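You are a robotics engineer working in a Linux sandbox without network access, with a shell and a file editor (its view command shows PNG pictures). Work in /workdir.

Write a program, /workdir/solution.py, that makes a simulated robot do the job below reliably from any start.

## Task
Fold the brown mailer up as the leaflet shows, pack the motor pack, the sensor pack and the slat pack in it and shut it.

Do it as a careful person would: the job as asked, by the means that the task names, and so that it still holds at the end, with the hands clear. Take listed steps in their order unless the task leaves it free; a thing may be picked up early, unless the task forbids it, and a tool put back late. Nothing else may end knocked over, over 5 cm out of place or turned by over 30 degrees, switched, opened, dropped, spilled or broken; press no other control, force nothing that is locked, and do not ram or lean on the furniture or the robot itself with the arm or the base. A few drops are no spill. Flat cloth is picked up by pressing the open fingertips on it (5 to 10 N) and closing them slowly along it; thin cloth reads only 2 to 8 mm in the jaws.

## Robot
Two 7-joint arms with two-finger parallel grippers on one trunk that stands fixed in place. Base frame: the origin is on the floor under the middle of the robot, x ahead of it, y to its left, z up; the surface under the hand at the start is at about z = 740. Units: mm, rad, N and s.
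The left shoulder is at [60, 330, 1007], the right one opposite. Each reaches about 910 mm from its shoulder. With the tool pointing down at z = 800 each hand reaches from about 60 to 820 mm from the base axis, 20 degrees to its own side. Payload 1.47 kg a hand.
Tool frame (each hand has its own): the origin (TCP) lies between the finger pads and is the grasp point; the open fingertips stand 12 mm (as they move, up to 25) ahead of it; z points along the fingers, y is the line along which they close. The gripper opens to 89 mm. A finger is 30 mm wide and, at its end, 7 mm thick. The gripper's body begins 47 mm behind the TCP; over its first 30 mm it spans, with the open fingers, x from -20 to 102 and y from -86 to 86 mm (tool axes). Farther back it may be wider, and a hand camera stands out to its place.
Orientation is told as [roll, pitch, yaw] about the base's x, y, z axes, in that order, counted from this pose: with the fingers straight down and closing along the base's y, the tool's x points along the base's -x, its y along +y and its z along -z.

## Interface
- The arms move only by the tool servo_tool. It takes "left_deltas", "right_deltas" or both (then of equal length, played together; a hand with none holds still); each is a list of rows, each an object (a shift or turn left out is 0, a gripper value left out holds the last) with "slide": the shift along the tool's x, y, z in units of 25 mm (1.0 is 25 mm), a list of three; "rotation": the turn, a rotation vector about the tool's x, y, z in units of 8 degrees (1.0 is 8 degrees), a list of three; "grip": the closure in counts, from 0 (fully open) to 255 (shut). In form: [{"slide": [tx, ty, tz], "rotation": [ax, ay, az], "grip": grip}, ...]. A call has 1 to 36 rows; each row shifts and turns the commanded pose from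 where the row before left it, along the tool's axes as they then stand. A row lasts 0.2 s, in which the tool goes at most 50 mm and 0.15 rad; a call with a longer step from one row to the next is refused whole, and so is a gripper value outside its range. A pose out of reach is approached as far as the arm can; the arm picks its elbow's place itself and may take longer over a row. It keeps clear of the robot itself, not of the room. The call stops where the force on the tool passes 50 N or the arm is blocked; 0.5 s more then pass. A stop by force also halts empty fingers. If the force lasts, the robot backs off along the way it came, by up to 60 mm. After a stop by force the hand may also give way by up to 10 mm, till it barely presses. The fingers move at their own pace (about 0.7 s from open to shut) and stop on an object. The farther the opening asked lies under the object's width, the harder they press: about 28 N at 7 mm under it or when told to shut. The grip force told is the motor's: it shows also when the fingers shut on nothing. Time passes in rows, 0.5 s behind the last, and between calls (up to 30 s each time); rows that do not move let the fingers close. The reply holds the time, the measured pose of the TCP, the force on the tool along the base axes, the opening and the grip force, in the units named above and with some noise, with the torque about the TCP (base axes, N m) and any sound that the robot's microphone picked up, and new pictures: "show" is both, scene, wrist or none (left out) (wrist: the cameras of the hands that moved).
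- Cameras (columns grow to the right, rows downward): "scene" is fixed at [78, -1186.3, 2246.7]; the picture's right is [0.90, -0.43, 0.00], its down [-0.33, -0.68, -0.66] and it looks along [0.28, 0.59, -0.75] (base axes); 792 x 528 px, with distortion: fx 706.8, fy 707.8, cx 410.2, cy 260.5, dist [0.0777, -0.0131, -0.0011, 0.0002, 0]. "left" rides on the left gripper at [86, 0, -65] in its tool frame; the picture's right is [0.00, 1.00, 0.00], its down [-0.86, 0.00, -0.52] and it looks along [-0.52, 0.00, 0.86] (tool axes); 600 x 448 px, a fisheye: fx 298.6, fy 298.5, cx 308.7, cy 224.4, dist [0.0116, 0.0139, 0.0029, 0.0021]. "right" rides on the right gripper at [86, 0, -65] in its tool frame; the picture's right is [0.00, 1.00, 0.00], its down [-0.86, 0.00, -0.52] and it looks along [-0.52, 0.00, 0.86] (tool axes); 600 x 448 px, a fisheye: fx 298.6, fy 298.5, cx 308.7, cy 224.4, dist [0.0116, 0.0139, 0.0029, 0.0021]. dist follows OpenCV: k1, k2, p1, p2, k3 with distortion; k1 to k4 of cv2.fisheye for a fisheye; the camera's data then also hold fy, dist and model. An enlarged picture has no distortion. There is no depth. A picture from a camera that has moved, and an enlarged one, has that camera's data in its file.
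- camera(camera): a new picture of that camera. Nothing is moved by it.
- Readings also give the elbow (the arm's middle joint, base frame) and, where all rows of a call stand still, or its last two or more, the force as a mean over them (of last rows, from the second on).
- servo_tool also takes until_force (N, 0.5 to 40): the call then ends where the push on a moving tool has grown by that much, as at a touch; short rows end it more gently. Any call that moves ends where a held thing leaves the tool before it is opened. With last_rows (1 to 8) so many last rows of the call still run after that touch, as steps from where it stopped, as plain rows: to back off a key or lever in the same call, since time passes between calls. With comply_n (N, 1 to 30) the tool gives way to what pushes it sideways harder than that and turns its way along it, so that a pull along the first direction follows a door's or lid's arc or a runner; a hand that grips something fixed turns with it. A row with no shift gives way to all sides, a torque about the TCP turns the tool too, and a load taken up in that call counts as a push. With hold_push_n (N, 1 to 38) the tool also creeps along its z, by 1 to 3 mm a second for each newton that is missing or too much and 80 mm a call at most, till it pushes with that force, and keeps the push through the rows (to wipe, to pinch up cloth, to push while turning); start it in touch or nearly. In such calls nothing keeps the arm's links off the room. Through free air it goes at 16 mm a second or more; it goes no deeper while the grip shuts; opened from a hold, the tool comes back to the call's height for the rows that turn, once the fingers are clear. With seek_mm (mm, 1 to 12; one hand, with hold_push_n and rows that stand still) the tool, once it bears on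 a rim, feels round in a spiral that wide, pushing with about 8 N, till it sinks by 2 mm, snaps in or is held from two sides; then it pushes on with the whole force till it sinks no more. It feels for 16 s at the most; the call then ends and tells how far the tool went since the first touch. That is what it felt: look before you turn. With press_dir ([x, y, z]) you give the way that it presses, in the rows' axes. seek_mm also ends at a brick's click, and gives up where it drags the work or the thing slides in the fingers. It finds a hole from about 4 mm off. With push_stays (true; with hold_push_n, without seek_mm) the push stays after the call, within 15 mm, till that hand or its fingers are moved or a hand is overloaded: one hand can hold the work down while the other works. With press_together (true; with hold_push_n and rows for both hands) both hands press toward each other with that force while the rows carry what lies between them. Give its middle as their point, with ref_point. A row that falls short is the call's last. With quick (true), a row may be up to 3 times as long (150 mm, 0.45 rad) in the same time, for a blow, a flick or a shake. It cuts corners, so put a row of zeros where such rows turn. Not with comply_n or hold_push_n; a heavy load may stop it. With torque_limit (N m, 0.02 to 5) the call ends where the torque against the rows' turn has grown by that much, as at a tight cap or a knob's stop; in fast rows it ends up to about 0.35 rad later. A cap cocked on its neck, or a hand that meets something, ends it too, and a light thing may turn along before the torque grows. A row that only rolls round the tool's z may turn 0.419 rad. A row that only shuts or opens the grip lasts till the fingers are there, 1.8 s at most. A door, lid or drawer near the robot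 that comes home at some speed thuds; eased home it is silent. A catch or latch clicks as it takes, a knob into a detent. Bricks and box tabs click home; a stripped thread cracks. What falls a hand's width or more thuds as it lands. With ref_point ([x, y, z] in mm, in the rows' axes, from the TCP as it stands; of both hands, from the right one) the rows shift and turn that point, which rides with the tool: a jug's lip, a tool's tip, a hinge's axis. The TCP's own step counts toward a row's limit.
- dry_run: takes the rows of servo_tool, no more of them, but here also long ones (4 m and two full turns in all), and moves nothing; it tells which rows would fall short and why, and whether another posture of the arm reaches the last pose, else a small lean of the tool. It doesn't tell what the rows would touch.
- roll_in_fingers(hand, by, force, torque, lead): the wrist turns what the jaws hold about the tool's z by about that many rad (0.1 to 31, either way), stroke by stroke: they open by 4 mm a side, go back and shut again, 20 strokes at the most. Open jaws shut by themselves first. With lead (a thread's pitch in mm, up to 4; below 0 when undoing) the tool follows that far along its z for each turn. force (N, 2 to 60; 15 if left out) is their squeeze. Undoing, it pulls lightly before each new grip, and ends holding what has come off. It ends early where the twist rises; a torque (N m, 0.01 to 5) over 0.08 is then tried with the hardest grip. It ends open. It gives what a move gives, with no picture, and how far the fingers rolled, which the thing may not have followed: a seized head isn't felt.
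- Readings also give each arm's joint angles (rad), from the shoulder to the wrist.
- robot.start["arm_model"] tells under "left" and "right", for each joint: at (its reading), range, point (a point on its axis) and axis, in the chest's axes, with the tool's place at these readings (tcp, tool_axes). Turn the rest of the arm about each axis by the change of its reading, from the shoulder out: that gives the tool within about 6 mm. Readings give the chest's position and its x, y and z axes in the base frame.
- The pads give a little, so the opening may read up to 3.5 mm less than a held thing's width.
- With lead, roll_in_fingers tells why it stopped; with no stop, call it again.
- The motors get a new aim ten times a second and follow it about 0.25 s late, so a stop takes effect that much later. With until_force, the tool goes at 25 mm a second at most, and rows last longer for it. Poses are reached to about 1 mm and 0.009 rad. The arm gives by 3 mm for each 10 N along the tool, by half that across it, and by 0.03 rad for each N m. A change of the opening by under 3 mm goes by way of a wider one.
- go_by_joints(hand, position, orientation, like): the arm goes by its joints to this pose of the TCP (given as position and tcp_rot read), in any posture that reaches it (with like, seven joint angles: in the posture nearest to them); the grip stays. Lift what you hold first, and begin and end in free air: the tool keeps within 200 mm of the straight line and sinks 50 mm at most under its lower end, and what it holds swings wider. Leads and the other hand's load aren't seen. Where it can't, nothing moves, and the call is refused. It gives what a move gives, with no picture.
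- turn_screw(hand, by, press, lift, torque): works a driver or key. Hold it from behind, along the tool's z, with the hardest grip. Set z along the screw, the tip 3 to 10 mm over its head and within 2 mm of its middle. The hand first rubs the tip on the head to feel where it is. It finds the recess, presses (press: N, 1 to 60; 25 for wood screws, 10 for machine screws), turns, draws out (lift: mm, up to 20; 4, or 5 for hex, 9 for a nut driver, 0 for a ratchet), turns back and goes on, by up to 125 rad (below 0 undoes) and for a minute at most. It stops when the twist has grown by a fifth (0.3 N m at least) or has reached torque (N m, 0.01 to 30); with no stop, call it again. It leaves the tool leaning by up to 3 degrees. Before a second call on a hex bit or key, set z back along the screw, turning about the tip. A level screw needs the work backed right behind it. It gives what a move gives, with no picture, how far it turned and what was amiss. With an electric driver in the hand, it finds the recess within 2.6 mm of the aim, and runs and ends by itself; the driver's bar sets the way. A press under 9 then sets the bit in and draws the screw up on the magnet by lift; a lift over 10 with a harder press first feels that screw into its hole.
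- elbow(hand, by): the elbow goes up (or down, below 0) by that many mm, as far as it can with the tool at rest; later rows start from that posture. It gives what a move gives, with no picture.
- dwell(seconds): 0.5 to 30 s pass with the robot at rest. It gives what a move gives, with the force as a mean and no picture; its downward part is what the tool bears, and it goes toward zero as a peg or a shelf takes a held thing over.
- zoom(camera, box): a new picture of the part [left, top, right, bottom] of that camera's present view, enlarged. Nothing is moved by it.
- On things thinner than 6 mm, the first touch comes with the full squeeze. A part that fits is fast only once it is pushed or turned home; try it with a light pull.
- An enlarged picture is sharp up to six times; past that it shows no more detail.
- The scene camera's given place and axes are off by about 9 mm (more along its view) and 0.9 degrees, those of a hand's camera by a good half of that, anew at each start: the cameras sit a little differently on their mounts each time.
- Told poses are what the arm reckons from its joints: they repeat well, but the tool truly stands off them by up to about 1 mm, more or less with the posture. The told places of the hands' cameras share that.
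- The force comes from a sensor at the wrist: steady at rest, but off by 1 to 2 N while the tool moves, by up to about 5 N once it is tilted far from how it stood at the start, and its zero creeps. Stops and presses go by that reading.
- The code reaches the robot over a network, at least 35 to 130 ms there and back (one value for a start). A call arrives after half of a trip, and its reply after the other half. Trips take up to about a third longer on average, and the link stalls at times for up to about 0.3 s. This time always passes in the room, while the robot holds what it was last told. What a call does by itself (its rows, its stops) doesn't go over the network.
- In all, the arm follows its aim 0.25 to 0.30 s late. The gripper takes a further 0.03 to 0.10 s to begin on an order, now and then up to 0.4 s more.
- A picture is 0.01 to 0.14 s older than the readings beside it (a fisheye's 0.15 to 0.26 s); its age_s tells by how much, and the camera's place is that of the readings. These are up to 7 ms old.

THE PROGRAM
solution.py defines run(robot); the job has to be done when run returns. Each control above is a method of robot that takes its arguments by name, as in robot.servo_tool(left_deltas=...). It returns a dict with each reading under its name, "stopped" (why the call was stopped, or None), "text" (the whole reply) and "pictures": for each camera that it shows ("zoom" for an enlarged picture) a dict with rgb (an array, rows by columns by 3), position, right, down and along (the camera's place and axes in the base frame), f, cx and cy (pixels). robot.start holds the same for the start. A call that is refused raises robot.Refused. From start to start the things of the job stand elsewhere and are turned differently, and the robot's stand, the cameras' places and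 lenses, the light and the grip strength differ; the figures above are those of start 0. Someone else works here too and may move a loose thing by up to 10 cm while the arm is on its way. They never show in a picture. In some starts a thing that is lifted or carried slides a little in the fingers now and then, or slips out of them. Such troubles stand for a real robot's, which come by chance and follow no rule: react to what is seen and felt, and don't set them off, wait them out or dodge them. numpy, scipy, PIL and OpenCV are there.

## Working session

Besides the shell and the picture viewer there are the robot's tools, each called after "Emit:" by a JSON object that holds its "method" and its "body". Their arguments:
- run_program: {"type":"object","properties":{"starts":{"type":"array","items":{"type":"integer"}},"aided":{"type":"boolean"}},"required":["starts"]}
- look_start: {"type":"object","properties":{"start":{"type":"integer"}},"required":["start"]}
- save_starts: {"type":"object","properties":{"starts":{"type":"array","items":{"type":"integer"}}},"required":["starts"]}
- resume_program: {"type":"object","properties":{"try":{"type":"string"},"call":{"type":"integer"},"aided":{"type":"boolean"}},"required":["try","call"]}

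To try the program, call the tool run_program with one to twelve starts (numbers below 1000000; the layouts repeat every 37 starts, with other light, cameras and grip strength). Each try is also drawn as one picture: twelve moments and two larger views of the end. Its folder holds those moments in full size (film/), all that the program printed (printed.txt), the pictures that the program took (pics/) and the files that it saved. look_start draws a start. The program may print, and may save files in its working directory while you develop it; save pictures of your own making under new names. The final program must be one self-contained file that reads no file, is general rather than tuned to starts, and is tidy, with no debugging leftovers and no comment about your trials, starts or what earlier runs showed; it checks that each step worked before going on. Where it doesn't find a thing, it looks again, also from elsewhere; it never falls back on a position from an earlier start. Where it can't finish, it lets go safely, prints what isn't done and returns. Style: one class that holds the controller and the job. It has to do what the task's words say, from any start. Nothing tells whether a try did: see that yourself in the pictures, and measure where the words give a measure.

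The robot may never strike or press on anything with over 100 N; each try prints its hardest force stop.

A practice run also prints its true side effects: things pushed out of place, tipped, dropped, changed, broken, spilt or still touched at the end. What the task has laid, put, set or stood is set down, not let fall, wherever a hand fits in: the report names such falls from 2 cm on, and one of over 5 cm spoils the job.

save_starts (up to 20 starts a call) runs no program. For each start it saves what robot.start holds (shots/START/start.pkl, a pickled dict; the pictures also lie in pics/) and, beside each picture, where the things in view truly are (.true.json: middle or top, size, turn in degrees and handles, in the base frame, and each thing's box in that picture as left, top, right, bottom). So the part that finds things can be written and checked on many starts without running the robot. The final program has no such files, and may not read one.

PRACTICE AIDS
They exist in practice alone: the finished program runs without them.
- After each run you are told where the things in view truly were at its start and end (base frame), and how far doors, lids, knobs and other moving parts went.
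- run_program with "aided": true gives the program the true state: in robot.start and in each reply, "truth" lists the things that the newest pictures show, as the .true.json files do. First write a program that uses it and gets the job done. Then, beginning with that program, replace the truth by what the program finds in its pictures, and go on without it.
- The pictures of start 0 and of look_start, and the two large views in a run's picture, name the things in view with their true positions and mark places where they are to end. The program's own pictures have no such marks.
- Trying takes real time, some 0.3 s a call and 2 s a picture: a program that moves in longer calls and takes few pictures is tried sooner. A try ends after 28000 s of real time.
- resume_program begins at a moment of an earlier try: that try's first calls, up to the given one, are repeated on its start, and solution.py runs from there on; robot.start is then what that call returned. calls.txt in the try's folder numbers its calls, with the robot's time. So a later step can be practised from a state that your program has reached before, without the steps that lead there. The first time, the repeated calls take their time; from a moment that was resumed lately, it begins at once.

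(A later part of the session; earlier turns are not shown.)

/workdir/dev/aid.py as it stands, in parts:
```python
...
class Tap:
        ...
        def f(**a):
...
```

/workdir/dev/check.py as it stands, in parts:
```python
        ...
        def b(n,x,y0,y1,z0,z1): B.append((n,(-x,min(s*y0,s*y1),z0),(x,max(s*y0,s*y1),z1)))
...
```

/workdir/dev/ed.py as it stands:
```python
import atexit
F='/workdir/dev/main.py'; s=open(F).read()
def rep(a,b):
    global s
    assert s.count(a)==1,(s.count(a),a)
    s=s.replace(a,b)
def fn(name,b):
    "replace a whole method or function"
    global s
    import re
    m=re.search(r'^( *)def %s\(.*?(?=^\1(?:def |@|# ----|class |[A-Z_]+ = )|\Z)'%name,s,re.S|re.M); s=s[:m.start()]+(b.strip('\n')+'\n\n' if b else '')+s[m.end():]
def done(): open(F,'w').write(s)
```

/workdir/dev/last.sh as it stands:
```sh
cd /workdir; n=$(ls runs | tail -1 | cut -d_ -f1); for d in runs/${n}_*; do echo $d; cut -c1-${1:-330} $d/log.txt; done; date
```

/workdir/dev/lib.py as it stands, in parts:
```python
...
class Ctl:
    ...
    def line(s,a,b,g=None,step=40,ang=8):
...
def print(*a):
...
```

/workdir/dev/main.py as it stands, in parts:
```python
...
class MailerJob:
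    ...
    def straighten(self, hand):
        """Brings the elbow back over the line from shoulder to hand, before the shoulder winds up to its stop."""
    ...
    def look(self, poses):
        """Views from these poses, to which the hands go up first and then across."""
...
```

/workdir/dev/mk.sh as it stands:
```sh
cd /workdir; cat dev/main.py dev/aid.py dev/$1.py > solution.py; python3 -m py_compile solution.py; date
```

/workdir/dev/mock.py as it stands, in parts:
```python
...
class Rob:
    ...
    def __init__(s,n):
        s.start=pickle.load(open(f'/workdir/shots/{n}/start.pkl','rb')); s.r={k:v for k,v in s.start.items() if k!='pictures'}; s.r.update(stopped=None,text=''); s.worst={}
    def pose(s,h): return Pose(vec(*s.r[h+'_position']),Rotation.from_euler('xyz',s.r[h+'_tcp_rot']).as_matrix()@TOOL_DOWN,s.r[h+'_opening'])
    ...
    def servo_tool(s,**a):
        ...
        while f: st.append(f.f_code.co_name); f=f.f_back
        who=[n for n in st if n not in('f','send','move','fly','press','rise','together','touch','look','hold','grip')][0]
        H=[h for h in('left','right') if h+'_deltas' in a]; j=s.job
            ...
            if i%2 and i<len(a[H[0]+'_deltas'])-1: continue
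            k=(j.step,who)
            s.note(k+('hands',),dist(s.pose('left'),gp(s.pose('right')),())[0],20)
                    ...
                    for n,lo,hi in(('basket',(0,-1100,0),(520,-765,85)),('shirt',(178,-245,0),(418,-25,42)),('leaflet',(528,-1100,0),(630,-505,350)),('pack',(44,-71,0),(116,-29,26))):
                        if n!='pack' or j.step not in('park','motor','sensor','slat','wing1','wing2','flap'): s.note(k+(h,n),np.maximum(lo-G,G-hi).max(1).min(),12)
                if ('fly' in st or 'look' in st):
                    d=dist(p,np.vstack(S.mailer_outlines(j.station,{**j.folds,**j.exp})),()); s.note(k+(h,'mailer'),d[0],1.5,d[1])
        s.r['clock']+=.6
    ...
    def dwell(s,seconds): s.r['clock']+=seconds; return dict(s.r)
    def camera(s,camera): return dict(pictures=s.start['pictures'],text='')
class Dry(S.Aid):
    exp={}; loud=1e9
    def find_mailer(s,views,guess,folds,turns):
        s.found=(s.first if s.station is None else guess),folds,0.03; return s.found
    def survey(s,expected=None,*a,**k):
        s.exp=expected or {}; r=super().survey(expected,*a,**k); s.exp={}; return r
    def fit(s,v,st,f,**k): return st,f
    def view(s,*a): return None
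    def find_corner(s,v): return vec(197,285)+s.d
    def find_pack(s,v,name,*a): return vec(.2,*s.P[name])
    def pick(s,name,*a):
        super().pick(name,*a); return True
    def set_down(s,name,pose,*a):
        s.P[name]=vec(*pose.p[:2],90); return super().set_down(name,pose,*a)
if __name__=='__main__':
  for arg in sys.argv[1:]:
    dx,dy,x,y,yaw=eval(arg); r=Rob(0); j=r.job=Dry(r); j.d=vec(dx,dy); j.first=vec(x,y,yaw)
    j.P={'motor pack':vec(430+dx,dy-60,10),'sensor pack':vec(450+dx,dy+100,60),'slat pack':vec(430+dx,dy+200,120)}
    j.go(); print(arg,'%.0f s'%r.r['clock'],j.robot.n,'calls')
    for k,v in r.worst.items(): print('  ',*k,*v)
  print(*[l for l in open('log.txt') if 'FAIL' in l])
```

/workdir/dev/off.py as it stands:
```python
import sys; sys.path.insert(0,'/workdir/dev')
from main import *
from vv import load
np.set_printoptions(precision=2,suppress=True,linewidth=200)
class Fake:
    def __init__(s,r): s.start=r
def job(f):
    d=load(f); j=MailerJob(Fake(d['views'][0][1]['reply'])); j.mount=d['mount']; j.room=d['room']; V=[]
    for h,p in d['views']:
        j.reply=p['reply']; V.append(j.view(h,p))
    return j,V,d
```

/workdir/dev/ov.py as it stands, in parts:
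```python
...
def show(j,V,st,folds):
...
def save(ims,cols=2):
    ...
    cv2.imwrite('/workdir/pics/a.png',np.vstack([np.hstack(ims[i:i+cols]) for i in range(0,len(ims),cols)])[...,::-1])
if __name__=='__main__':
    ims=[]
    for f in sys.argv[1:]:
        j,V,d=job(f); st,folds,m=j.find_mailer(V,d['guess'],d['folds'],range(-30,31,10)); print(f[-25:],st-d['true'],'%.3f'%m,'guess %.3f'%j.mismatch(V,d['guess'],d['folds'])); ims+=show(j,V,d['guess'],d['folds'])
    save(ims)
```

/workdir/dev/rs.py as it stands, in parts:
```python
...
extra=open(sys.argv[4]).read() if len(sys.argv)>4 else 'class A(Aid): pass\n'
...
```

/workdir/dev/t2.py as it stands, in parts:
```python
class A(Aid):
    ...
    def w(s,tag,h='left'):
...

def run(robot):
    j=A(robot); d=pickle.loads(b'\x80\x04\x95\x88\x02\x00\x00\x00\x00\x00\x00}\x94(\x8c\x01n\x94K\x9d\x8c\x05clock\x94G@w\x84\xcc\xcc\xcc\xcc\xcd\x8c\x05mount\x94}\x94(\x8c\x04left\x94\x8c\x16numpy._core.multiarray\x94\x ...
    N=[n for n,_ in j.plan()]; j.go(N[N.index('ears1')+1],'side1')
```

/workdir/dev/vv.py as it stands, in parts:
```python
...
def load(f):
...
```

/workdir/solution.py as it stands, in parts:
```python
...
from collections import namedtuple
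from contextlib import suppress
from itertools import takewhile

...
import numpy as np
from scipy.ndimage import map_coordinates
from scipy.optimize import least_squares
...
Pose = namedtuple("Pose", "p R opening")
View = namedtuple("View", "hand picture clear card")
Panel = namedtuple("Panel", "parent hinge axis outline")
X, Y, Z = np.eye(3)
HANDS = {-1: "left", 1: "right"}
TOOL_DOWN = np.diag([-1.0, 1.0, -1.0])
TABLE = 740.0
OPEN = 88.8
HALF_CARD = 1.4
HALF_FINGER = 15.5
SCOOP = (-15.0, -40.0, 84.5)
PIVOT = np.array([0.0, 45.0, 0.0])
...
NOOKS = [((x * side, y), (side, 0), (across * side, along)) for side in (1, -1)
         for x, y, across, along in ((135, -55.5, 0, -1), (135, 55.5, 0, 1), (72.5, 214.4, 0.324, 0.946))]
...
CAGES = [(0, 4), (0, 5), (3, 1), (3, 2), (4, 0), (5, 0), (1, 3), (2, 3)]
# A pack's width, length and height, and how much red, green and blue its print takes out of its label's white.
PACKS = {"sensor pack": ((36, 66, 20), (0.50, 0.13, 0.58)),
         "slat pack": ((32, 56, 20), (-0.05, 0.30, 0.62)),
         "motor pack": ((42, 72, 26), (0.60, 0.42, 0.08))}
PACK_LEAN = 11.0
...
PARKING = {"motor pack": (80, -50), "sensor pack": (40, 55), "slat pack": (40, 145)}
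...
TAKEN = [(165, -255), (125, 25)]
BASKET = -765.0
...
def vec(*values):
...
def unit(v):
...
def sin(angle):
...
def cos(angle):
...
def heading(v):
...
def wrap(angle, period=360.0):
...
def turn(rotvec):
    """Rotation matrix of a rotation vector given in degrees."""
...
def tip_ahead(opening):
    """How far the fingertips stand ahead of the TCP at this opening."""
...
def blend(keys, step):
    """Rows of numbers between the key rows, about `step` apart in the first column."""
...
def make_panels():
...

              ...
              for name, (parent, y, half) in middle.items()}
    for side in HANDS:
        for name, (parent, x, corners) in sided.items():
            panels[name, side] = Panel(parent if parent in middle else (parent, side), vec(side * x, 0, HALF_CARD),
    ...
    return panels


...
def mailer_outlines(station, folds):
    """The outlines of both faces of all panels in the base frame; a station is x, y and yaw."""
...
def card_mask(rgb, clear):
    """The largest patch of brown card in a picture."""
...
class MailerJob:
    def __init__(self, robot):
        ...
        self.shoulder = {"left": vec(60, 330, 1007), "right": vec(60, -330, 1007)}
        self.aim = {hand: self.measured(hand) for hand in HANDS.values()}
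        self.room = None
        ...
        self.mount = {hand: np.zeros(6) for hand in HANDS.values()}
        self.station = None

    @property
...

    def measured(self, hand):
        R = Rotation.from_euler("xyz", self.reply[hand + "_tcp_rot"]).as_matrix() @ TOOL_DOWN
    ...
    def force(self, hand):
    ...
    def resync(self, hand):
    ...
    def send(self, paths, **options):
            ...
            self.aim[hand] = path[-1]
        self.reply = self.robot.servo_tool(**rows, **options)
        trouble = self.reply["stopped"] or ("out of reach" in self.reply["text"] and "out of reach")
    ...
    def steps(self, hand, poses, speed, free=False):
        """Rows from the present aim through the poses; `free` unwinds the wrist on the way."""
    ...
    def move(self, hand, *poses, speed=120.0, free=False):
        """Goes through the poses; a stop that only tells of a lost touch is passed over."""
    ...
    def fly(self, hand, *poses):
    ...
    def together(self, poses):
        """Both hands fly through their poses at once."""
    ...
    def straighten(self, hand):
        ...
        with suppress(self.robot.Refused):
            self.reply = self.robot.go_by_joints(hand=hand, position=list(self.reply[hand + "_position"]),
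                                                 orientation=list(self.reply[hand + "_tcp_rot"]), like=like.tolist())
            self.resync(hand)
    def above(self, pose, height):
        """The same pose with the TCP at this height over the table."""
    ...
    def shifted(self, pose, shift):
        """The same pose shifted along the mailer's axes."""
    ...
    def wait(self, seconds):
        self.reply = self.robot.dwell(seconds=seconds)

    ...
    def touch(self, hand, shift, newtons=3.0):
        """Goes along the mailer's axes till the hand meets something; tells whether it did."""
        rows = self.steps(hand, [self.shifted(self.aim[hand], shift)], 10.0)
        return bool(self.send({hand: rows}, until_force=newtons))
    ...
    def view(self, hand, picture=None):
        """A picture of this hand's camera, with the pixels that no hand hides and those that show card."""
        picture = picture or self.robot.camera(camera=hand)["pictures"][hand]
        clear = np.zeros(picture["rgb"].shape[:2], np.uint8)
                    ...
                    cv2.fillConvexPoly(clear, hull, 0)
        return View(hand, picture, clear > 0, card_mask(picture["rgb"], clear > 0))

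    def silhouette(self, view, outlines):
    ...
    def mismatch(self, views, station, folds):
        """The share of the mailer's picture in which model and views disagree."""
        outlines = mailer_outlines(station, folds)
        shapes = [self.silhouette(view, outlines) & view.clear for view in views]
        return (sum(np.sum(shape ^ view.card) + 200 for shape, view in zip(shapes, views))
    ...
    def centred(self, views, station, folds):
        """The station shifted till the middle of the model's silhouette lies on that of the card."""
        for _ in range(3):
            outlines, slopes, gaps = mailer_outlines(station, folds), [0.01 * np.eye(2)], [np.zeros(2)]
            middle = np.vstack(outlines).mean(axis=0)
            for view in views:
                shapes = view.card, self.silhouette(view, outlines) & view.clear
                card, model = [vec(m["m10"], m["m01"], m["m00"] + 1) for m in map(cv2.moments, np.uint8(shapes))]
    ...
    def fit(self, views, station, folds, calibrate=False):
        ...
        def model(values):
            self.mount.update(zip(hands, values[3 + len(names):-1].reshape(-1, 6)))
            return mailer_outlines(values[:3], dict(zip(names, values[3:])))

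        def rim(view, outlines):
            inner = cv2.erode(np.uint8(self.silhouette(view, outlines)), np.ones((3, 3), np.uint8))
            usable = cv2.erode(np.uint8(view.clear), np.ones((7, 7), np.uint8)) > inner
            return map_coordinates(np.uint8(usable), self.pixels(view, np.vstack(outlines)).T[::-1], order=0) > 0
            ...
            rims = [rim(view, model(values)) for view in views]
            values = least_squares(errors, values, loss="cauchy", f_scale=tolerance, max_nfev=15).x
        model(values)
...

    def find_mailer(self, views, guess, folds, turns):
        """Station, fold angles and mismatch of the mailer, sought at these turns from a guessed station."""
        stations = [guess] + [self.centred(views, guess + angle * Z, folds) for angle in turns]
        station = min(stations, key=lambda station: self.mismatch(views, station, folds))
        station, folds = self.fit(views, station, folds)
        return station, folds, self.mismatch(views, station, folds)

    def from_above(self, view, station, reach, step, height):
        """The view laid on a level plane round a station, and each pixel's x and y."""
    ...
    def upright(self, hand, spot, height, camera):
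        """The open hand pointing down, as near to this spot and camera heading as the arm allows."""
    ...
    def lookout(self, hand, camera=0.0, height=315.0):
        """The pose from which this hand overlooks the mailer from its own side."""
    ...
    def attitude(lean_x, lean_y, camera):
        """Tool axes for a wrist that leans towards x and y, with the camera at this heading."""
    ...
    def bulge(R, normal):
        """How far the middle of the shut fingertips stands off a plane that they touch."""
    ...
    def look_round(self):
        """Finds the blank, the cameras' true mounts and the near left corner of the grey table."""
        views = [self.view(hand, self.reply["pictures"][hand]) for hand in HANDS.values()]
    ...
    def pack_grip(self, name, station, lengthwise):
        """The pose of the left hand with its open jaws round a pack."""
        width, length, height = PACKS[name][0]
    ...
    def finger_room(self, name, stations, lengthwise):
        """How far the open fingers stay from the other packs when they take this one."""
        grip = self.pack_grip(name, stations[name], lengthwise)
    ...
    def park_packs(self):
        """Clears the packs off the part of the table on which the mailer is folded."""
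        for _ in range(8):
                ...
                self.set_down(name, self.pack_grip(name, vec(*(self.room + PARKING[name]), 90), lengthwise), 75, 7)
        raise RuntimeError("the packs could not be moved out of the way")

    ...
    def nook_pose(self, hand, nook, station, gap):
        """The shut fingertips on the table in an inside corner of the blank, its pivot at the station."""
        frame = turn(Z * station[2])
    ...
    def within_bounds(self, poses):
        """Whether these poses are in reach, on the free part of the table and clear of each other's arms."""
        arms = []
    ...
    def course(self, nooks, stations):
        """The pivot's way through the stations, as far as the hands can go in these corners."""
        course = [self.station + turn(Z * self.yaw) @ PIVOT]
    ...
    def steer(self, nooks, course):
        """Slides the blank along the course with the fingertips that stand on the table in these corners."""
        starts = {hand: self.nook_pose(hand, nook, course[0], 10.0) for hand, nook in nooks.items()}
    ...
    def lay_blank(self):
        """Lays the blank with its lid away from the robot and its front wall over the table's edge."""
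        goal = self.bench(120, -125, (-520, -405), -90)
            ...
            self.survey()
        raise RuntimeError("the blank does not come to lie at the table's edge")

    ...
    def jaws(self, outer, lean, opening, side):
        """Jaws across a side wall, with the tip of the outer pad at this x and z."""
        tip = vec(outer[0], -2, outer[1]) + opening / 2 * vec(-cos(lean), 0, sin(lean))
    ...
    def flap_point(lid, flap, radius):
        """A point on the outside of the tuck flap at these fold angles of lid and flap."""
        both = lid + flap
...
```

Emit:
{"method": "resume_program", "body": {"try": "045_start9", "call": 157, "aided": true}}

```text
start 9: the program ran to its end; ended at 404 s after 21 calls; force stops 0; side effects: mailer right front ear is still touched; mailer flap is still touched; mailer right back ear is still touched; picture: runs/049_start9/film.png
truly, at the start (base frame, mm): brown mailer middle [588.0, -286.0, 741.0], turned 39.0 degrees; motor pack middle [423.0, -5.0, 753.0], turned 72.0 degrees; brown mailer inside top [586.0, -283.0, 743.0], turned 39.0 degrees; sensor pack middle [446.0, 230.0, 750.0], turned 171.0 degrees; slat pack middle [451.0, 156.0, 750.0], turned -92.0 degrees; brown mailer left back ear middle [452.0, -289.0, 741.0], turned to 0.0 degrees (shut 90.0, open 0.0); brown mailer left outer wall middle [496.0, -361.0, 741.0], turned to -0.0 degrees (shut 90.0, open 0.0); brown mailer left wall top middle [469.0, -382.0, 741.0], turned to 0.0 degrees (shut 90.0, open 0.0); brown mailer left inner wall middle [443.0, -403.0, 741.0], turned to 0.0 degrees (shut 90.0, open 0.0); brown mailer back wall middle [535.0, -220.0, 741.0], turned to -0.0 degrees (shut 90.0, open 0.0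); brown mailer left lid wing middle [406.0, -217.0, 741.0], turned to 0.0 degrees (shut 90.0, open 0.0); brown mailer left front ear middle [556.0, -419.0, 741.0], turned to -0.0 degrees (shut 90.0, open 0.0); folded pink t-shirt middle [650.0, 147.0, 771.0], turned -89.0 degrees; brown mailer lid middle [483.0, -155.0, 741.0], turned to -0.0 degrees (shut 90.0, open 0.0); brown mailer tuck flap middle [434.0, -94.0, 741.0], turned to -0.0 degrees (shut 90.0, open 0.0); brown mailer front wall middle [641.0, -351.0, 741.0], turned to 0.0 degrees (shut 90.0, open 0.0)
truly, at the end (base frame, mm): brown mailer middle [460.0, -120.0, 742.0], turned 90.0 degrees; motor pack middle [436.0, 238.0, 753.0], turned 90.0 degrees; brown mailer inside top [456.0, -120.0, 743.0], turned 90.0 degrees; sensor pack middle [404.0, 343.0, 750.0], turned -90.0 degrees; slat pack middle [396.0, 433.0, 750.0], turned -90.0 degrees; brown mailer right front ear middle [490.0, -35.0, 771.0], turned to 90.1 degrees (shut 90.0, open 0.0); brown mailer right back ear middle [429.0, -35.0, 771.0], turned to 90.0 degrees (shut 90.0, open 0.0); brown mailer right outer wall middle [459.0, -1.0, 742.0], turned to 0.0 degrees (shut 90.0, open 0.0); brown mailer right wall top middle [459.0, 33.0, 742.0], turned to 1.1 degrees (shut 90.0, open 0.0); brown mailer right lid wing middle [407.0, -20.0, 855.0], turned to -0.3 degrees (shut 90.0, open 0.0); brown mailer front wall middle [514.0, -120.0, 772.0], turned to 90.2 degrees (shut 90.0, open 0.0); brown mailer back wall middle [406.0, -120.0, 772.0], turned to 89.8 degrees (shut 90.0, open 0.0); brown mailer right inner wall middle [459.0, 66.0, 743.0], turned to 0.5 degrees (shut 90.0, open 0.0); brown mailer left front ear middle [514.0, -228.0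, 771.0], turned to -1.0 degrees (shut 90.0, open 0.0); brown mailer lid middle [407.0, -120.0, 855.0], turned to 2.4 degrees (shut 90.0, open 0.0); brown mailer left lid wing middle [408.0, -219.0, 855.0], turned to 0.3 degrees (shut 90.0, open 0.0)
truly, parts that move: brown mailer left back ear turns from 90 (shut) to 0 (open) degrees: 0 at the start, -1.1 to 0 on the way, -1.1 at the end; brown mailer left outer wall turns from 90 (shut) to 0 (open) degrees: -0 at the start, -0 to 0.7 on the way, 0.7 at the end; brown mailer left wall top turns from 90 (shut) to 0 (open) degrees: 0 at the start, 0 to 0.1 on the way, 0.1 at the end; brown mailer left inner wall turns from 90 (shut) to 0 (open) degrees: 0 at the start, -0.1 to 0 on the way, -0.1 at the end; brown mailer back wall turns from 90 (shut) to 0 (open) degrees: -0 at the start, -0 to 92.5 on the way, 89.8 at the end; brown mailer left lid wing turns from 90 (shut) to 0 (open) degrees: 0 at the start, 0 to 0.3 on the way, 0.3 at the end; brown mailer left front ear turns from 90 (shut) to 0 (open) degrees: -0 at the start, -1.1 to -0 on the way, -1 at the end; brown mailer lid turns from 90 (shut) to 0 (open) degrees: -0 at the start, -0 to 5.3 on the way, 2.4 at the end
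```

```bash
cd /workdir; sh dev/last.sh 200
```

```text
runs/049_start9
clamped fw 90.1 bw 81.3 tip [84.8  5.7 31.7] F [ 2. -0.  0.] 3.1 [ 460. -119.   90.] 0
pull fw 90.3 bw 81.6 tip [82.7  4.9 31.1] F [ 5.  8. 22.] 3.7 [ 460. -119.   90.] 0
-17 fw 90.4 bw 84.3 tip [83.6  3.1 29.2] F [ 4.  4. 19.] 3.1 [ 461. -119.   90.] 0
-12 fw 90.4 bw 86.4 tip [84.1  2.  27.7] F [ 3.  3. 17.] 3.1 [ 461. -119.   90.] 0
-7 fw 90.4 bw 88.2 tip [84.1  0.7 26.9] F [ 4.  2. 14.] 3.1 [ 461. -119.   90.] 0
-2 fw 90.3 bw 89.8 tip [84.  -0.1 25.8] F [ 4.  1. 12.] 3.1 [ 461. -120.   90.] 0
up fw 90.2 bw 89.8 tip [85.3  1.6 25.9] F [-0. -1.  0.] 3.1 [ 460. -120.   90.] 0
free fw 90.2 bw 89.8 tip [85.4  1.6 26. ] F [-0. -1.  0.] 2.8 [ 460. -120.   90.] 0
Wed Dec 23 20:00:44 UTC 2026
```

```bash
cd /workdir
python3 - <<'E'
import pickle
d=pickle.load(open('/workdir/runs/046_start9/'+sorted(f for f in __import__('os').listdir('/workdir/runs/046_start9') if f.startswith('v'))[-1],'rb')); print(d['views'][0][1]['reply'].keys(), d['views'][0][1].keys())
E
cp dev/main.py dev/main_v2.py; grep -n "def \|^class \|# ----" dev/main.py | sed -n 15,200p | tr -s ' ' | cut -d'(' -f1 | tr '\n' ' '
```

```text
dict_keys(['stopped', 'clock', 'left_position', 'left_tcp_rot', 'left_ft_force', 'left_mean force', 'left_moment', 'left_opening', 'left_grasp_force', 'left_joint angles', 'left_elbow', 'right_position', 'right_tcp_rot', 'right_ft_force', 'right_mean force', 'right_moment', 'right_opening', 'right_grasp_force', 'right_joint angles', 'right_elbow', 'chest position', 'chest axes']) dict_keys(['position', 'right', 'down', 'along', 'f', 'cx', 'cy', 'fy', 'dist', 'model', 'age_s', 'rgb', 'reply'])
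152:def card_mask 169:def pack_match 173: def colour 177: def step_between 197:class MailerJob: 198: def __init__ 209: def origin 213: def yaw 216: # ---- readings and motion ---- 218: def measured 222: def force 225: def resync 228: def send 245: def wrist_angles 256: def steps 271: def move 285: def fly 289: def together 301: def straighten 314: def above 318: def shifted 322: def wait 325: def grip 329: def touch 334: def press 338: # ---- seeing ---- 340: def pixels 343: def view 363: def silhouette 370: def mismatch 377: def centred 391: def fit 399: def model 403: def rim 408: def errors 419: def find_mailer 426: def from_above 433: def find_pack 446: def find_corner 458: def upright 466: def lookout 472: def look 481: def survey 488: # ---- poses in the mailer's frame ---- 491: def attitude 496: def bulge 501: def at 508: def sweep 521: def edge_sweep 533: def scoop 539: def hold 544: def rise 547: def bench 551: # ---- the job ---- 553: def look_round 566: def find_packs 577: def pack_grip 587: def finger_room 598: def pick 621: def set_down 634: def park_packs 648: def pack_in 656: def push_aside 667: def nook_pose 679: def within_bounds 689: def course 698: def steer 713: def lay_blank 736: def break_back_crease 750: def back_wall_path 758: def raise_back_wall 767: def front_wall_path 770: def raise_front_wall 782: def front_grip 785: def take_front_wall 791: def let_go 795: def slide 805: def hand_on 808: def front_ear_path 812: def back_ear_path 817: def fold_ears 831: def nudge_back_wall 839: def ears_grip 842: def take_ears 851: def rolled 857: def side_wall_path 863: def raise_side_wall 879: def jaws 884: def roll_path 894: def roll_side 901: def pinch 910: def side_grip 913: def take_side_wall 919: def seat_side_wall 927: def stand_by 930: def wing_path 935: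 def fold_wing 948: def flap_point 954: def crease_flap 964: def crease_lid 974: def tuck_path 979: def back_up 985: def tuck_in 993: def press_lid 1001: def turn_round 1010: def plan 1011: def side_wall 1020: def ears 1024: def to_packing 1029: def wing 
```

```bash
cd /workdir; cat > /tmp/job.py <<'E'
    # ---- the blank and the room ----

    def look_round(self):
        """Finds the blank, the cameras' true mounts and the near left corner of the grey table."""
        views = [self.view(hand, self.reply["pictures"][hand]) for hand in BOTH]
        for _ in range(3):
            self.station = self.find_mailer(views, self.station, {}, range(0, 360, 15))[0]
            views = []
            for camera, height in ((170, 260), (90, 190), (0, 315)):
                views += self.look({hand: self.lookout(hand, camera, height) for hand in BOTH})
            self.station, _, mismatch = self.find_mailer(views, self.station, {}, range(-30, 31, 15))
            if mismatch < 0.14:
                break
        else:
            raise RuntimeError("the mailer's blank is nowhere to be seen")
        self.station = self.fit(views, self.station, {}, calibrate=True)[0]
        for spot in ((400, 200), (450, 380), (300, 60)):
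            corner = self.find_corner(*self.look({"left": self.upright("left", spot, 315, 0)}))
            if corner is not None:
                self.room = corner + (160, 0)
                return
        raise RuntimeError("the blue table is nowhere to be seen")

    def nook_pose(self, hand, nook, station, gap):
        """The shut fingertips on the table in an inside corner of the blank, its pivot at the station."""
        frame = turn(Z * station[2])
        corner = vec(station[0], station[1], TABLE) + frame @ (vec(*nook[0], 0) - PIVOT)
        outward = (corner - self.shoulder[hand])[:2]
        lean = np.clip((np.linalg.norm(outward) - 670) / 4.5, 0, 25)
        R = turn(Z * heading(outward)) @ self.attitude(-lean, 0, 90)
        normals = np.c_[nook[1:], (0, 0)] @ frame.T
        standoff = gap + abs(normals @ R[:, :2]) @ (HALF_FINGER, 5)
        tip = corner + np.r_[np.linalg.solve(normals[:, :2], standoff), self.bulge(R, Z)]
        return Pose(tip - tip_ahead(0) * R[:, 2], R, 0.0)

    def within_bounds(self, poses):
        """Whether these poses are in reach, on the free part of the table and clear of each other's arms."""
        arms = []
        for hand, pose in poses.items():
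            outward, spot = (pose.p - self.shoulder[hand])[:2], pose.p[:2] - self.room
            free = np.all(spot > (5, BASKET + 35)) and np.any(spot + 15 < TAKEN[0])
            if not (free and 280 < np.linalg.norm(outward) < 785):
                return False
            arms.append(np.linspace(pose.p[:2] - 0.6 * outward, pose.p[:2], 12))
        return len(arms) == 1 or np.linalg.norm(arms[0][:, None] - arms[1], axis=2).min() > 150

    def course(self, nooks, stations):
        """The pivot's way through the stations, as far as the hands can go in these corners."""
        course = [self.station + turn(Z * self.yaw) @ PIVOT]
        for station in stations:
            count = int(np.linalg.norm((station - course[-1]) * (1, 1, 3)) / 8) + 1
            course += list(np.linspace(course[-1], station, count + 1)[1:])
        return list(takewhile(lambda station: self.within_bounds(
            {hand: self.nook_pose(hand, nook, station, 2.5) for hand, nook in nooks.items()}), course))

    def steer(self, nooks, course):
        """Slides the blank along the course with the fingertips that stand on the table in these corners."""
        starts = {hand: self.nook_pose(hand, nook, course[0], 10.0) for hand, nook in nooks.items()}
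        self.together({hand: [self.above(pose, 150), self.shifted(pose, 6 * Z)] for hand, pose in starts.items()})
        stops = ([(course[0], gap) for gap in (10, 10, 8, 6, 4)] + [(station, 2.5) for station in course]
                 + [(course[-1], 2.5), (course[-1], 7.0)])
        paths = {}
        for hand, nook in nooks.items():
            self.touch(hand, -10 * Z)
            lift = (self.aim[hand].p[2] - 2 - starts[hand].p[2]) * Z
            paths[hand] = [self.shifted(self.nook_pose(hand, nook, *stop), lift) for stop in stops]
            paths[hand].append(self.above(paths[hand][-1], 150))
        self.together(paths)
        self.station = course[-1] - turn(Z * course[-1][2]) @ PIVOT

    def lay_blank(self):
        """Lays the blank with its lid away from the robot and its front wall over the table's edge."""
        goal = self.bench(120, -125, (-520, -405), -90)
        for _ in range(12):
            self.survey()
            frame = turn(Z * self.yaw)
            pivot = self.station + frame @ PIVOT
            goal[2] = self.yaw + wrap(goal[2] - self.yaw)
            if np.all(abs(pivot - goal) < (9, 15, 5)):
                return
            way = [vec(*(self.room + (188, -505 + 35 * max(0, -cos(yaw)) ** 2)), yaw)
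                   for yaw in np.linspace(self.yaw, goal[2], int(abs(goal[2] - self.yaw) / 20) * 2)] + [goal]
            cages = [{"left": NOOKS[a], "right": NOOKS[b]} for a, b in CAGES]
            cages.sort(key=lambda cage: frame[1, :2] @ np.subtract(cage["right"][0], cage["left"][0]))
            plan = max([(cage, self.course(cage, way)) for cage in cages], key=lambda plan: len(plan[1]))
            if len(plan[1]) < 3:
                shoves = [({hand: nook}, self.course({hand: nook}, [pivot + 40 * frame @ unit(PIVOT - (*nook[0], 0))]))
                          for hand in BOTH for nook in NOOKS]
                shoves = [shove for shove in shoves if len(shove[1]) > 2]
                if not shoves:
                    raise RuntimeError("the blank lies out of reach")
                plan = min(shoves, key=lambda shove: np.linalg.norm(shove[1][-1] - way[0]))
            with self.guarded(*plan[0]):
                self.steer(*plan)
        raise RuntimeError("the blank does not come to lie at the table's edge")

    # ---- front and back wall ----

    def break_back_crease(self):
        """Holds the back wall down, stands the floor up and tips it back, which lifts the lid off the table."""
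        self.hold("right", self.at(vec(40, 96, 11), self.attitude(22, 24, 95)))
        path = self.scoop(54, 168.5, [(103, 142, *SCOOP)])
        start = self.shifted(path[0], -25 * Y)
        self.fly("left", self.above(start, 150), start)
        self.move("left", *path)
        self.move("left", *path[:10:-1], self.shifted(path[11], vec(0, -50, 20)), speed=150.0)
        self.fly("left", self.at(vec(-200, -60, 190), self.attitude(-30, 0, 30)))
        R = self.attitude(22, 0, 90)
        self.rise("right", 150)
        self.fly("right", self.at(vec(40, -15, 150), R))
        self.move("right", self.at(vec(40, -15, 90), R), self.at(vec(40, -30, 15), R), speed=60.0)
        self.rise("right", 110)

    def raise_back_wall(self):
        """Folds the back wall far past upright and keeps it there, so that it springs back to nearly upright."""
        hinge, first = vec(0, 54, HALF_CARD), min(self.folds["back wall"] - 9, 50)
        up = self.edge_sweep(hinge, Y, 221, -1, [(first, 15, -12, 88), (60, 15, 0, 90), (88, 15, 6, 91)])
        over = self.sweep(hinge, Y, Z, [(92, 204, 15, 14, 92), (103, 185, 15, 24, 93), (116, 145, 15, 25, 93),
                                        (128, 100, 15, 15, 92), (136, 80, 15, 8, 91), (144, 76, 15, 5, 91)])
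        self.hold("left", self.at(vec(-147, -5, 8), self.attitude(-38, 0, 90)))
        self.fly("right", self.at(vec(190, 150, 180), self.attitude(15, -8, 90)),
                 self.shifted(up[0], vec(150, 0, 20)), up[0])
        self.move("right", *up, *over, speed=150.0)
        self.wait(24)
        self.move("right", *over[::-1], self.shifted(over[0], vec(0, 20, 50)), speed=200.0)
        self.rise("left", 110)

    def raise_front_wall(self):
        path = self.scoop(-54, 60.5, [(90, 40, *SCOOP), (144, 46, -15, -34, 85.5)])
        start = self.shifted(path[0], -25 * Y)
        self.fly("right", self.at(vec(200, 70, 260), self.attitude(25, 0, 90)))
        self.hold("right", self.at(vec(82, 14, 8), self.attitude(36, -5, 90)), vec(70, 0, 60))
        self.fly("left", self.at(vec(-165, -140, 110), self.attitude(*SCOOP)), self.above(start, 80), start)
        self.move("left", *path, speed=60.0)
        self.wait(24)
        self.move("left", *path[:13:-2], self.shifted(path[14], vec(0, -20, 50)))
        self.fly("left", self.at(vec(-330, -20, 200), self.attitude(0, 0, 90)))
        self.fly("right", *[self.shifted(self.aim["right"], shift) for shift in (vec(20, 0, 30), vec(90, 0, 90))])

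    def raise_walls(self):
        for _ in range(3):
            self.lay_blank()
            with self.guarded(*BOTH):
                self.break_back_crease()
            if self.survey({"back wall": 37, "lid": 1}, {"back wall": 0, "lid": 0}):
                break
        else:
            raise RuntimeError("the back wall does not come up")
        self.achieve(self.raise_back_wall, *[{"back wall": angle} for angle in (81, 59, 37)])
        self.achieve(self.raise_front_wall, *[{"front wall": angle} for angle in (81, 50, 25, 0)])

    # ---- holding and sliding the mailer ----

    def pinch_card(self, hand, layers):
        if abs(self.grip(hand, 0.0) - 3 * layers) > 1 + layers:
            raise RuntimeError(f"the {hand} hand did not get hold of the card")

    def take_front_wall(self):
        def grip(opening):
            return self.at(vec(50, -55, 27), self.attitude(15, -2, 0), opening, -1)

        start = self.shifted(grip(45.0), -6 * Y)
        self.fly("right", self.above(start, 120), start)
        self.move("right", grip(12.0), speed=10.0)
        self.pinch_card("right", 1)

    def take_side_wall(self, side):
        def grip(opening):
            return self.at(vec(85, -12, 34), self.attitude(0, -25, -90), opening, side)

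        self.fly(HANDS[side], self.shifted(grip(36.0), vec(0, -35, 85)), grip(36.0))
        self.move(HANDS[side], grip(16.0))
        self.pinch_card(HANDS[side], 3)

    def let_go(self, hand):
        self.grip(hand, 36.0)
        self.fly(hand, self.shifted(self.above(self.aim[hand], 130), -20 * Y))

    def stand_by(self, side):
        self.fly(HANDS[side], self.at(vec(200, -60, 170), self.attitude(10, 0, -60), side=side))

    def slide(self, stations):
        """Slides the mailer that the right hand holds through the stations; tells whether it got there."""
        frame, held, path = turn(Z * self.yaw), self.aim["right"], []
        spot, R = frame.T @ (held.p - self.origin), frame.T @ held.R
        for station in stations:
            for self.station in np.linspace(self.station, station, int(abs(station[2] - self.yaw) / 7) + 2)[1:]:
                frame = turn(Z * self.yaw)
                path.append(held._replace(p=self.origin + frame @ spot, R=frame @ R))
        self.move("right", *path, speed=90.0)
        self.survey({"front wall": 88}, hands=["left"])
        error = self.station - stations[-1]
        return self.measured("right").opening > 1 and np.hypot(*error[:2]) < 25 and abs(wrap(error[2])) < 10

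    def turn_round(self):
        """Takes the mailer by its front wall and turns it clockwise till its lid is towards the robot."""
        middle = self.room + (np.clip(530 - self.room[0], 125, 173), -505)
        depth = np.clip(480 - self.room[0], 80, 100)
        for _ in range(3):
            yaw = self.yaw - 90 - wrap(self.yaw - 180)
            self.fly("left", self.upright("left", self.origin + (-20, 380, 0), 290, 0))
            if self.yaw - yaw > 120:
                self.fly("right", self.at(vec(200, -80, 130), self.attitude(10, 0, 150)))
            with self.guarded("right"):
                self.take_front_wall()
                if self.slide([vec(*middle, self.yaw), vec(*middle, yaw), self.bench(depth, -60, (-432, -405), yaw)]):
                    return
                self.let_go("right")
            self.survey({"front wall": 80}, hands=["left"])
        raise RuntimeError("the mailer could not be turned round")

    def slide_to_packs(self):
        """Slides the box that the right hand holds by its side wall to where both hands reach over it."""
        for _ in range(3):
            self.fly("left", self.upright("left", self.room + (40, 100), 280, 0))
            arrived = self.slide([self.bench(75, 40, (-400, -245), self.yaw + wrap(90 - self.yaw))])
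            self.let_go("right")
            self.stand_by(-1)
            if arrived:
                return
            self.survey()
            self.take_side_wall(-1)
        raise RuntimeError("the box could not be slid to the packs")

    # ---- ears and side walls ----

    def push_ears(self, side):
        hand = HANDS[side]
        path = self.sweep(vec(85, 57, 26), X, -Y, [(-25, 38, 40, 5, 0), (30, 38, 40, 0, 0), (90, 36, 38, -10, -15),
                                                   (120, 36, 25, -18, -45), (158, 40, 8, -20, -75)], side, 10.0)
        self.fly(hand, self.at(vec(200, -20, 120), self.attitude(30, 0, 0), side=side),
                 self.shifted(path[0], vec(60 * side, 0, 40)), path[0])
        self.move(hand, *path)
        self.wait(4)
        self.move(hand, *path[:9:-1], self.shifted(path[10], vec(45 * side, -10, 50)))
        path = self.sweep(vec(85, -57, 22), X, Y, [(-25, 36, 8, 0, 0), (90, 36, 8, 0, -20), (158, 40, 0, 0, -20)],
                          side, 10.0)
        self.fly(hand, self.shifted(path[0], vec(40 * side, 0, 55)), self.shifted(path[0], 50 * Z), path[0])
        self.move(hand, *path)
        self.wait(4)
        self.move(hand, *path[:8:-1], self.shifted(path[9], vec(10 * side, 0, 60)))

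    def fold_ears(self, side):
        outcomes = [{("front ear", side): front, ("back ear", side): back} for front in (92, 0) for back in (88, 0)]
        self.achieve(lambda: self.push_ears(side), *outcomes, hands=[HANDS[side]])

    def nudge_back_wall(self):
        path = self.sweep(vec(112, 54, HALF_CARD), Y, Z, [(55, 125, 40, 0, 0), (96, 125, 40, 0, 0)])
        out = vec(70, 0, 20)
        self.fly("left", self.at(vec(200, 0, 140), self.attitude(30, 0, 0)), self.shifted(path[0], out), path[0])
        self.move("left", *path)
        self.move("left", *path[:1:-1], self.shifted(path[2], out), speed=50.0)

    def take_ears(self):
        """Pinches the tips of both right ears and rolls on them, which draws the back wall upright."""
        def grip(y, z, lean, opening=0.0):
            R = self.attitude(0, lean, -90)
            return self.at(vec(85, y, z) + 9 * R[:, 2], R, opening)

        self.fly("left", self.at(vec(200, 0, 140), self.attitude(20, 0, -30)),
                 grip(-15, 110, -26, 44.0), grip(2.5, 41, -26, 44.0))
        self.pinch_card("left", 1)
        self.move("left", grip(0.5, 27, -26), *[grip(0.5, 27, lean) for lean in range(-26, -7, 2)], speed=15.0)
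        self.move("left", grip(0.5, 35, -8), speed=15.0)
        self.resync("left")

    def turn_ears_in(self):
        """Folds all four ears in; from then on the left hand keeps both walls upright by the right pair."""
        self.turn_round()
        self.fold_ears(1)
        for _ in range(3):
            with self.guarded("left"):
                self.nudge_back_wall()
                self.take_ears()
            self.let_go("right")
            self.stand_by(-1)
            self.survey({"back wall": 86}, hands=["right"])
            if self.folds["back wall"] > 84 and 1 < self.measured("left").opening < 5:
                return self.fold_ears(-1)
            self.let_go("left")
            self.stand_by(1)
            self.survey({"back wall": 80, "front wall": 82})
            self.stand_by(-1)
            self.take_front_wall()
        raise RuntimeError("the back wall does not stay upright")

    def raise_side_wall(self, side):
        """Tilts the box to get under a side flap, stands that up and breaks the crease along the wall's top."""
        hand, holder, hinge = HANDS[side], HANDS[-side], vec(88.3, -4, HALF_CARD)
        up = (self.edge_sweep(hinge, X, 127, 1, [(14, 25, 0, 180), (45, 38, 0, 180)], side)
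              + self.sweep(hinge, X, Z, [(52, 108, 38, 0, 180), (90, 83, 38, -8, 180)], side))
        over = self.sweep(hinge + 61 * Z, Z, -X, [(0, 22, 38, -8, 180), (50, 26, 38, -8, 180), (108, 36, 36, -8, 180)],
                          side, 12.0)
        start, level, frame = self.shifted(up[0], 22 * side * X), self.aim[holder], turn(Z * self.yaw)
        edge, tilt = self.origin - 215 * side * frame @ X, turn(-5 * side * frame @ Y)
        self.fly(hand, self.at(vec(200, -20, 125), self.attitude(10, 0, -90), side=side), self.above(start, 150))
        self.move(holder, level._replace(p=edge + tilt @ (level.p - edge), R=tilt @ level.R), speed=30.0)
        try:
            self.fly(hand, start)
            self.move(hand, up[0], speed=50.0)
        finally:
            self.move(holder, level, speed=30.0)
        self.move(hand, *up, speed=80.0)
        self.move(hand, *over, speed=30.0)
        self.wait(8)
        self.move(hand, *over[::-1], *up[:7:-1], self.shifted(up[8], vec(30 * side, 0, 10)))

    def jaws(self, outer, lean, opening, side):
        """Jaws across a side wall, with the tip of the outer pad at this x and z."""
        tip = vec(outer[0], -2, outer[1]) + opening / 2 * vec(-cos(lean), 0, sin(lean))
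        return self.at(tip, turn(Y * lean) @ self.attitude(0, -6, -90), opening, side)

    def roll_inner_wall(self, side):
        """One finger keeps the side wall upright while the other rolls the inner wall down over the ears."""
        hand = HANDS[side]
        up = [self.jaws(outer, 45, 86.0, side) for outer in [(190, 90), (140, 38), (126, 35), (110, 47), (90, 53)]]
        over = []
        for fold, height in [(60, 53), (85, 47), (105, 40), (125, 33), (140, 28), (152, 24)]:
            inner = (vec(88.3, 62.4) + 6.7 * vec(-sin(min(fold, 90)), cos(min(fold, 90)))
                     + 45 * vec(-sin(fold), cos(fold)) + HALF_CARD * vec(cos(fold), sin(fold)))
            span = (inner - (90, height)) * (-1, 1)
            over.append(self.jaws((90, height), heading(span), np.linalg.norm(span), side))
        self.fly(hand, self.above(up[0], 190), up[0])
        self.move(hand, *up, speed=60.0)
        for pose in over + [self.jaws((91, 25), -3, 23.0, side)]:
            self.send({hand: [row._replace(opening=pose.opening) for row in self.steps(hand, [pose], 60.0)]})
        rocking = zip((81, 81, 82, 83, 84, 85, 85, 85, 85, 85, 85), (-3, -3, -1, 1, 3, 5, 7, 9, 9, 4, 0))
        self.move(hand, *[self.jaws((x, 24.5), lean, 0.0, side) for x, lean in rocking])
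        self.grip(hand, 36.0)

    def seat_tabs(self, side, newtons):
        hand, top = HANDS[side], self.at(vec(85, -8, 64), self.attitude(0, -8, -90), side=side)
        self.fly(hand, self.shifted(top, 50 * Z), self.shifted(top, 8 * Z))
        self.touch(hand, -30 * Z, newtons)
        self.rise(hand, 150)

    def fold_side_wall(self, side):
        """Raises a side wall and rolls it over the ears, till both its tabs have clicked into their slots."""
        hands = [HANDS[side]]
        flat, raised, sprung, hooked, locked = [
            {("outer wall", side): outer, ("wall top", side): top, ("inner wall", side): inner}
            for outer, top, inner in ((0, 0, 0), (50, 54, 5), (50, 58, 46), (90, 80, 100), (90, 91, 89))]

        def lock():
            self.clicks = 0
            self.roll_inner_wall(side)
            if self.survey(hooked, sprung, raised, hands=hands):
                for newtons in (25, 32, 38):
                    self.seat_tabs(side, newtons)
                    if self.clicks >= 2:
                        return

        self.achieve(lambda: self.raise_side_wall(side), raised, flat, hands=hands)
        self.achieve(lock, locked, sprung, raised, hands=hands)
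        self.folds.update(locked)

    def fold_side_walls(self):
        self.fold_side_wall(-1)
        self.take_side_wall(-1)
        self.let_go("left")
        self.stand_by(1)
        self.survey(hands=["left"])
        self.fold_side_wall(1)

    # ---- the packs ----

    def find_packs(self, names):
        """The stations of these packs, for which the left hand looks from one place after another."""
        found = {name: vec(0, 0, 0, 0) for name in names}
        for spot, camera in (((110, -130), 0), ((100, -80), 90), ((100, -330), -90), ((250, -400), 0), ((60, 80), 0)):
            view, = self.look({"left": self.upright("left", self.room + spot, 290, camera)})
            for name in names:
                found[name] = max(found[name], self.find_pack(view, name, self.room + (100, -150), 400), key=tuple)
            if min(match for match, *_ in found.values()) > 0.09:
                break
        for name, (match, *_) in found.items():
            if match < 0.04:
                raise RuntimeError(f"the {name} is nowhere to be seen")
        return {name: place[1:] for name, place in found.items()}

    def pack_grip(self, name, station, lengthwise):
        """The pose of the left hand with its open jaws round a pack."""
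        size = PACKS[name][0][lengthwise]
        outward = station[:2] - self.shoulder["left"][:2]
        ahead = heading(outward) + (0 if np.linalg.norm(outward) < 560 else -75)
        camera = ahead + wrap(station[2] + (0 if lengthwise else 90) - ahead, 180)
        R = turn(Z * camera) @ self.attitude(PACK_LEAN, 0, 0)
        return Pose(vec(*station[:2], TABLE + 11) - tip_ahead(size) * R[:, 2], R, min(size + 14, OPEN))

    def finger_room(self, name, stations, lengthwise):
        """How far the open fingers stay from the other packs when they take this one."""
        grip = self.pack_grip(name, stations[name], lengthwise)
        fingers = np.array([(x, side * (grip.opening / 2 + y), 24) for side in (-1, 1)
                            for x, y in ((-16, 0), (-16, 6), (-8, 13), (0, 13), (8, 13), (16, 6), (16, 0))])
        room = 10.0
        for other in stations.keys() - {name}:
            local = (grip.p + fingers @ grip.R.T - (*stations[other][:2], 0)) @ turn(Z * stations[other][2])
            room = min(room, (abs(local[:, :2]) - vec(*PACKS[other][0][:2]) / 2).max(axis=1).min())
        return room

    def pick(self, name, station, lengthwise=False):
        """Takes a pack after a close look at it."""
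        for back, height in ((0, 120), (55, 150), (0, 190), (90, 130)):
            grip = self.pack_grip(name, station, lengthwise)
            self.fly("left", self.above(Pose(grip.p - back * grip.R[:, 0], grip.R, OPEN), height))
            self.wait(0.5)
            match, *seen = self.find_pack(self.view("left"), name, station, 130)
            if match > 0.06:
                moved, station = np.hypot(*(seen - station)[:2]), vec(*seen)
                if moved < 25:
                    break
        else:
            raise RuntimeError(f"the {name} is no longer there")
        grip, size = self.pack_grip(name, station, lengthwise), PACKS[name][0][lengthwise]
        self.fly("left", self.shifted(grip, 60 * Z), self.shifted(grip, 24 * Z))
        if self.touch("left", -24 * Z, 6.0) or abs(self.grip("left", size - 9) - size + 1.5) > 4:
            raise RuntimeError(f"the jaws did not close on the {name}")

    def set_down(self, name, pose, height, gap, via=()):
        """Carries the held pack at this height to a pose, lowers it till it stands and opens by this gap a side."""
        held, start = self.measured("left").opening, self.aim["left"]
        *via, pose = [stop._replace(opening=start.opening) for stop in (*via, pose)]
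        self.fly("left", self.above(start, 70), *[self.above(stop, height) for stop in (*via, pose)])
        if self.measured("left").opening < held - 4:
            raise RuntimeError(f"the {name} slipped out of the jaws")
        self.fly("left", self.shifted(pose, 32 * Z))
        self.touch("left", -40 * Z, 3.0)
        self.grip("left", held + 2 * gap)
        self.rise("left", 130)

    def park_packs(self):
        """Clears the packs off the part of the table on which the mailer is folded."""
        for _ in range(10):
            stations = self.find_packs(PACKS)
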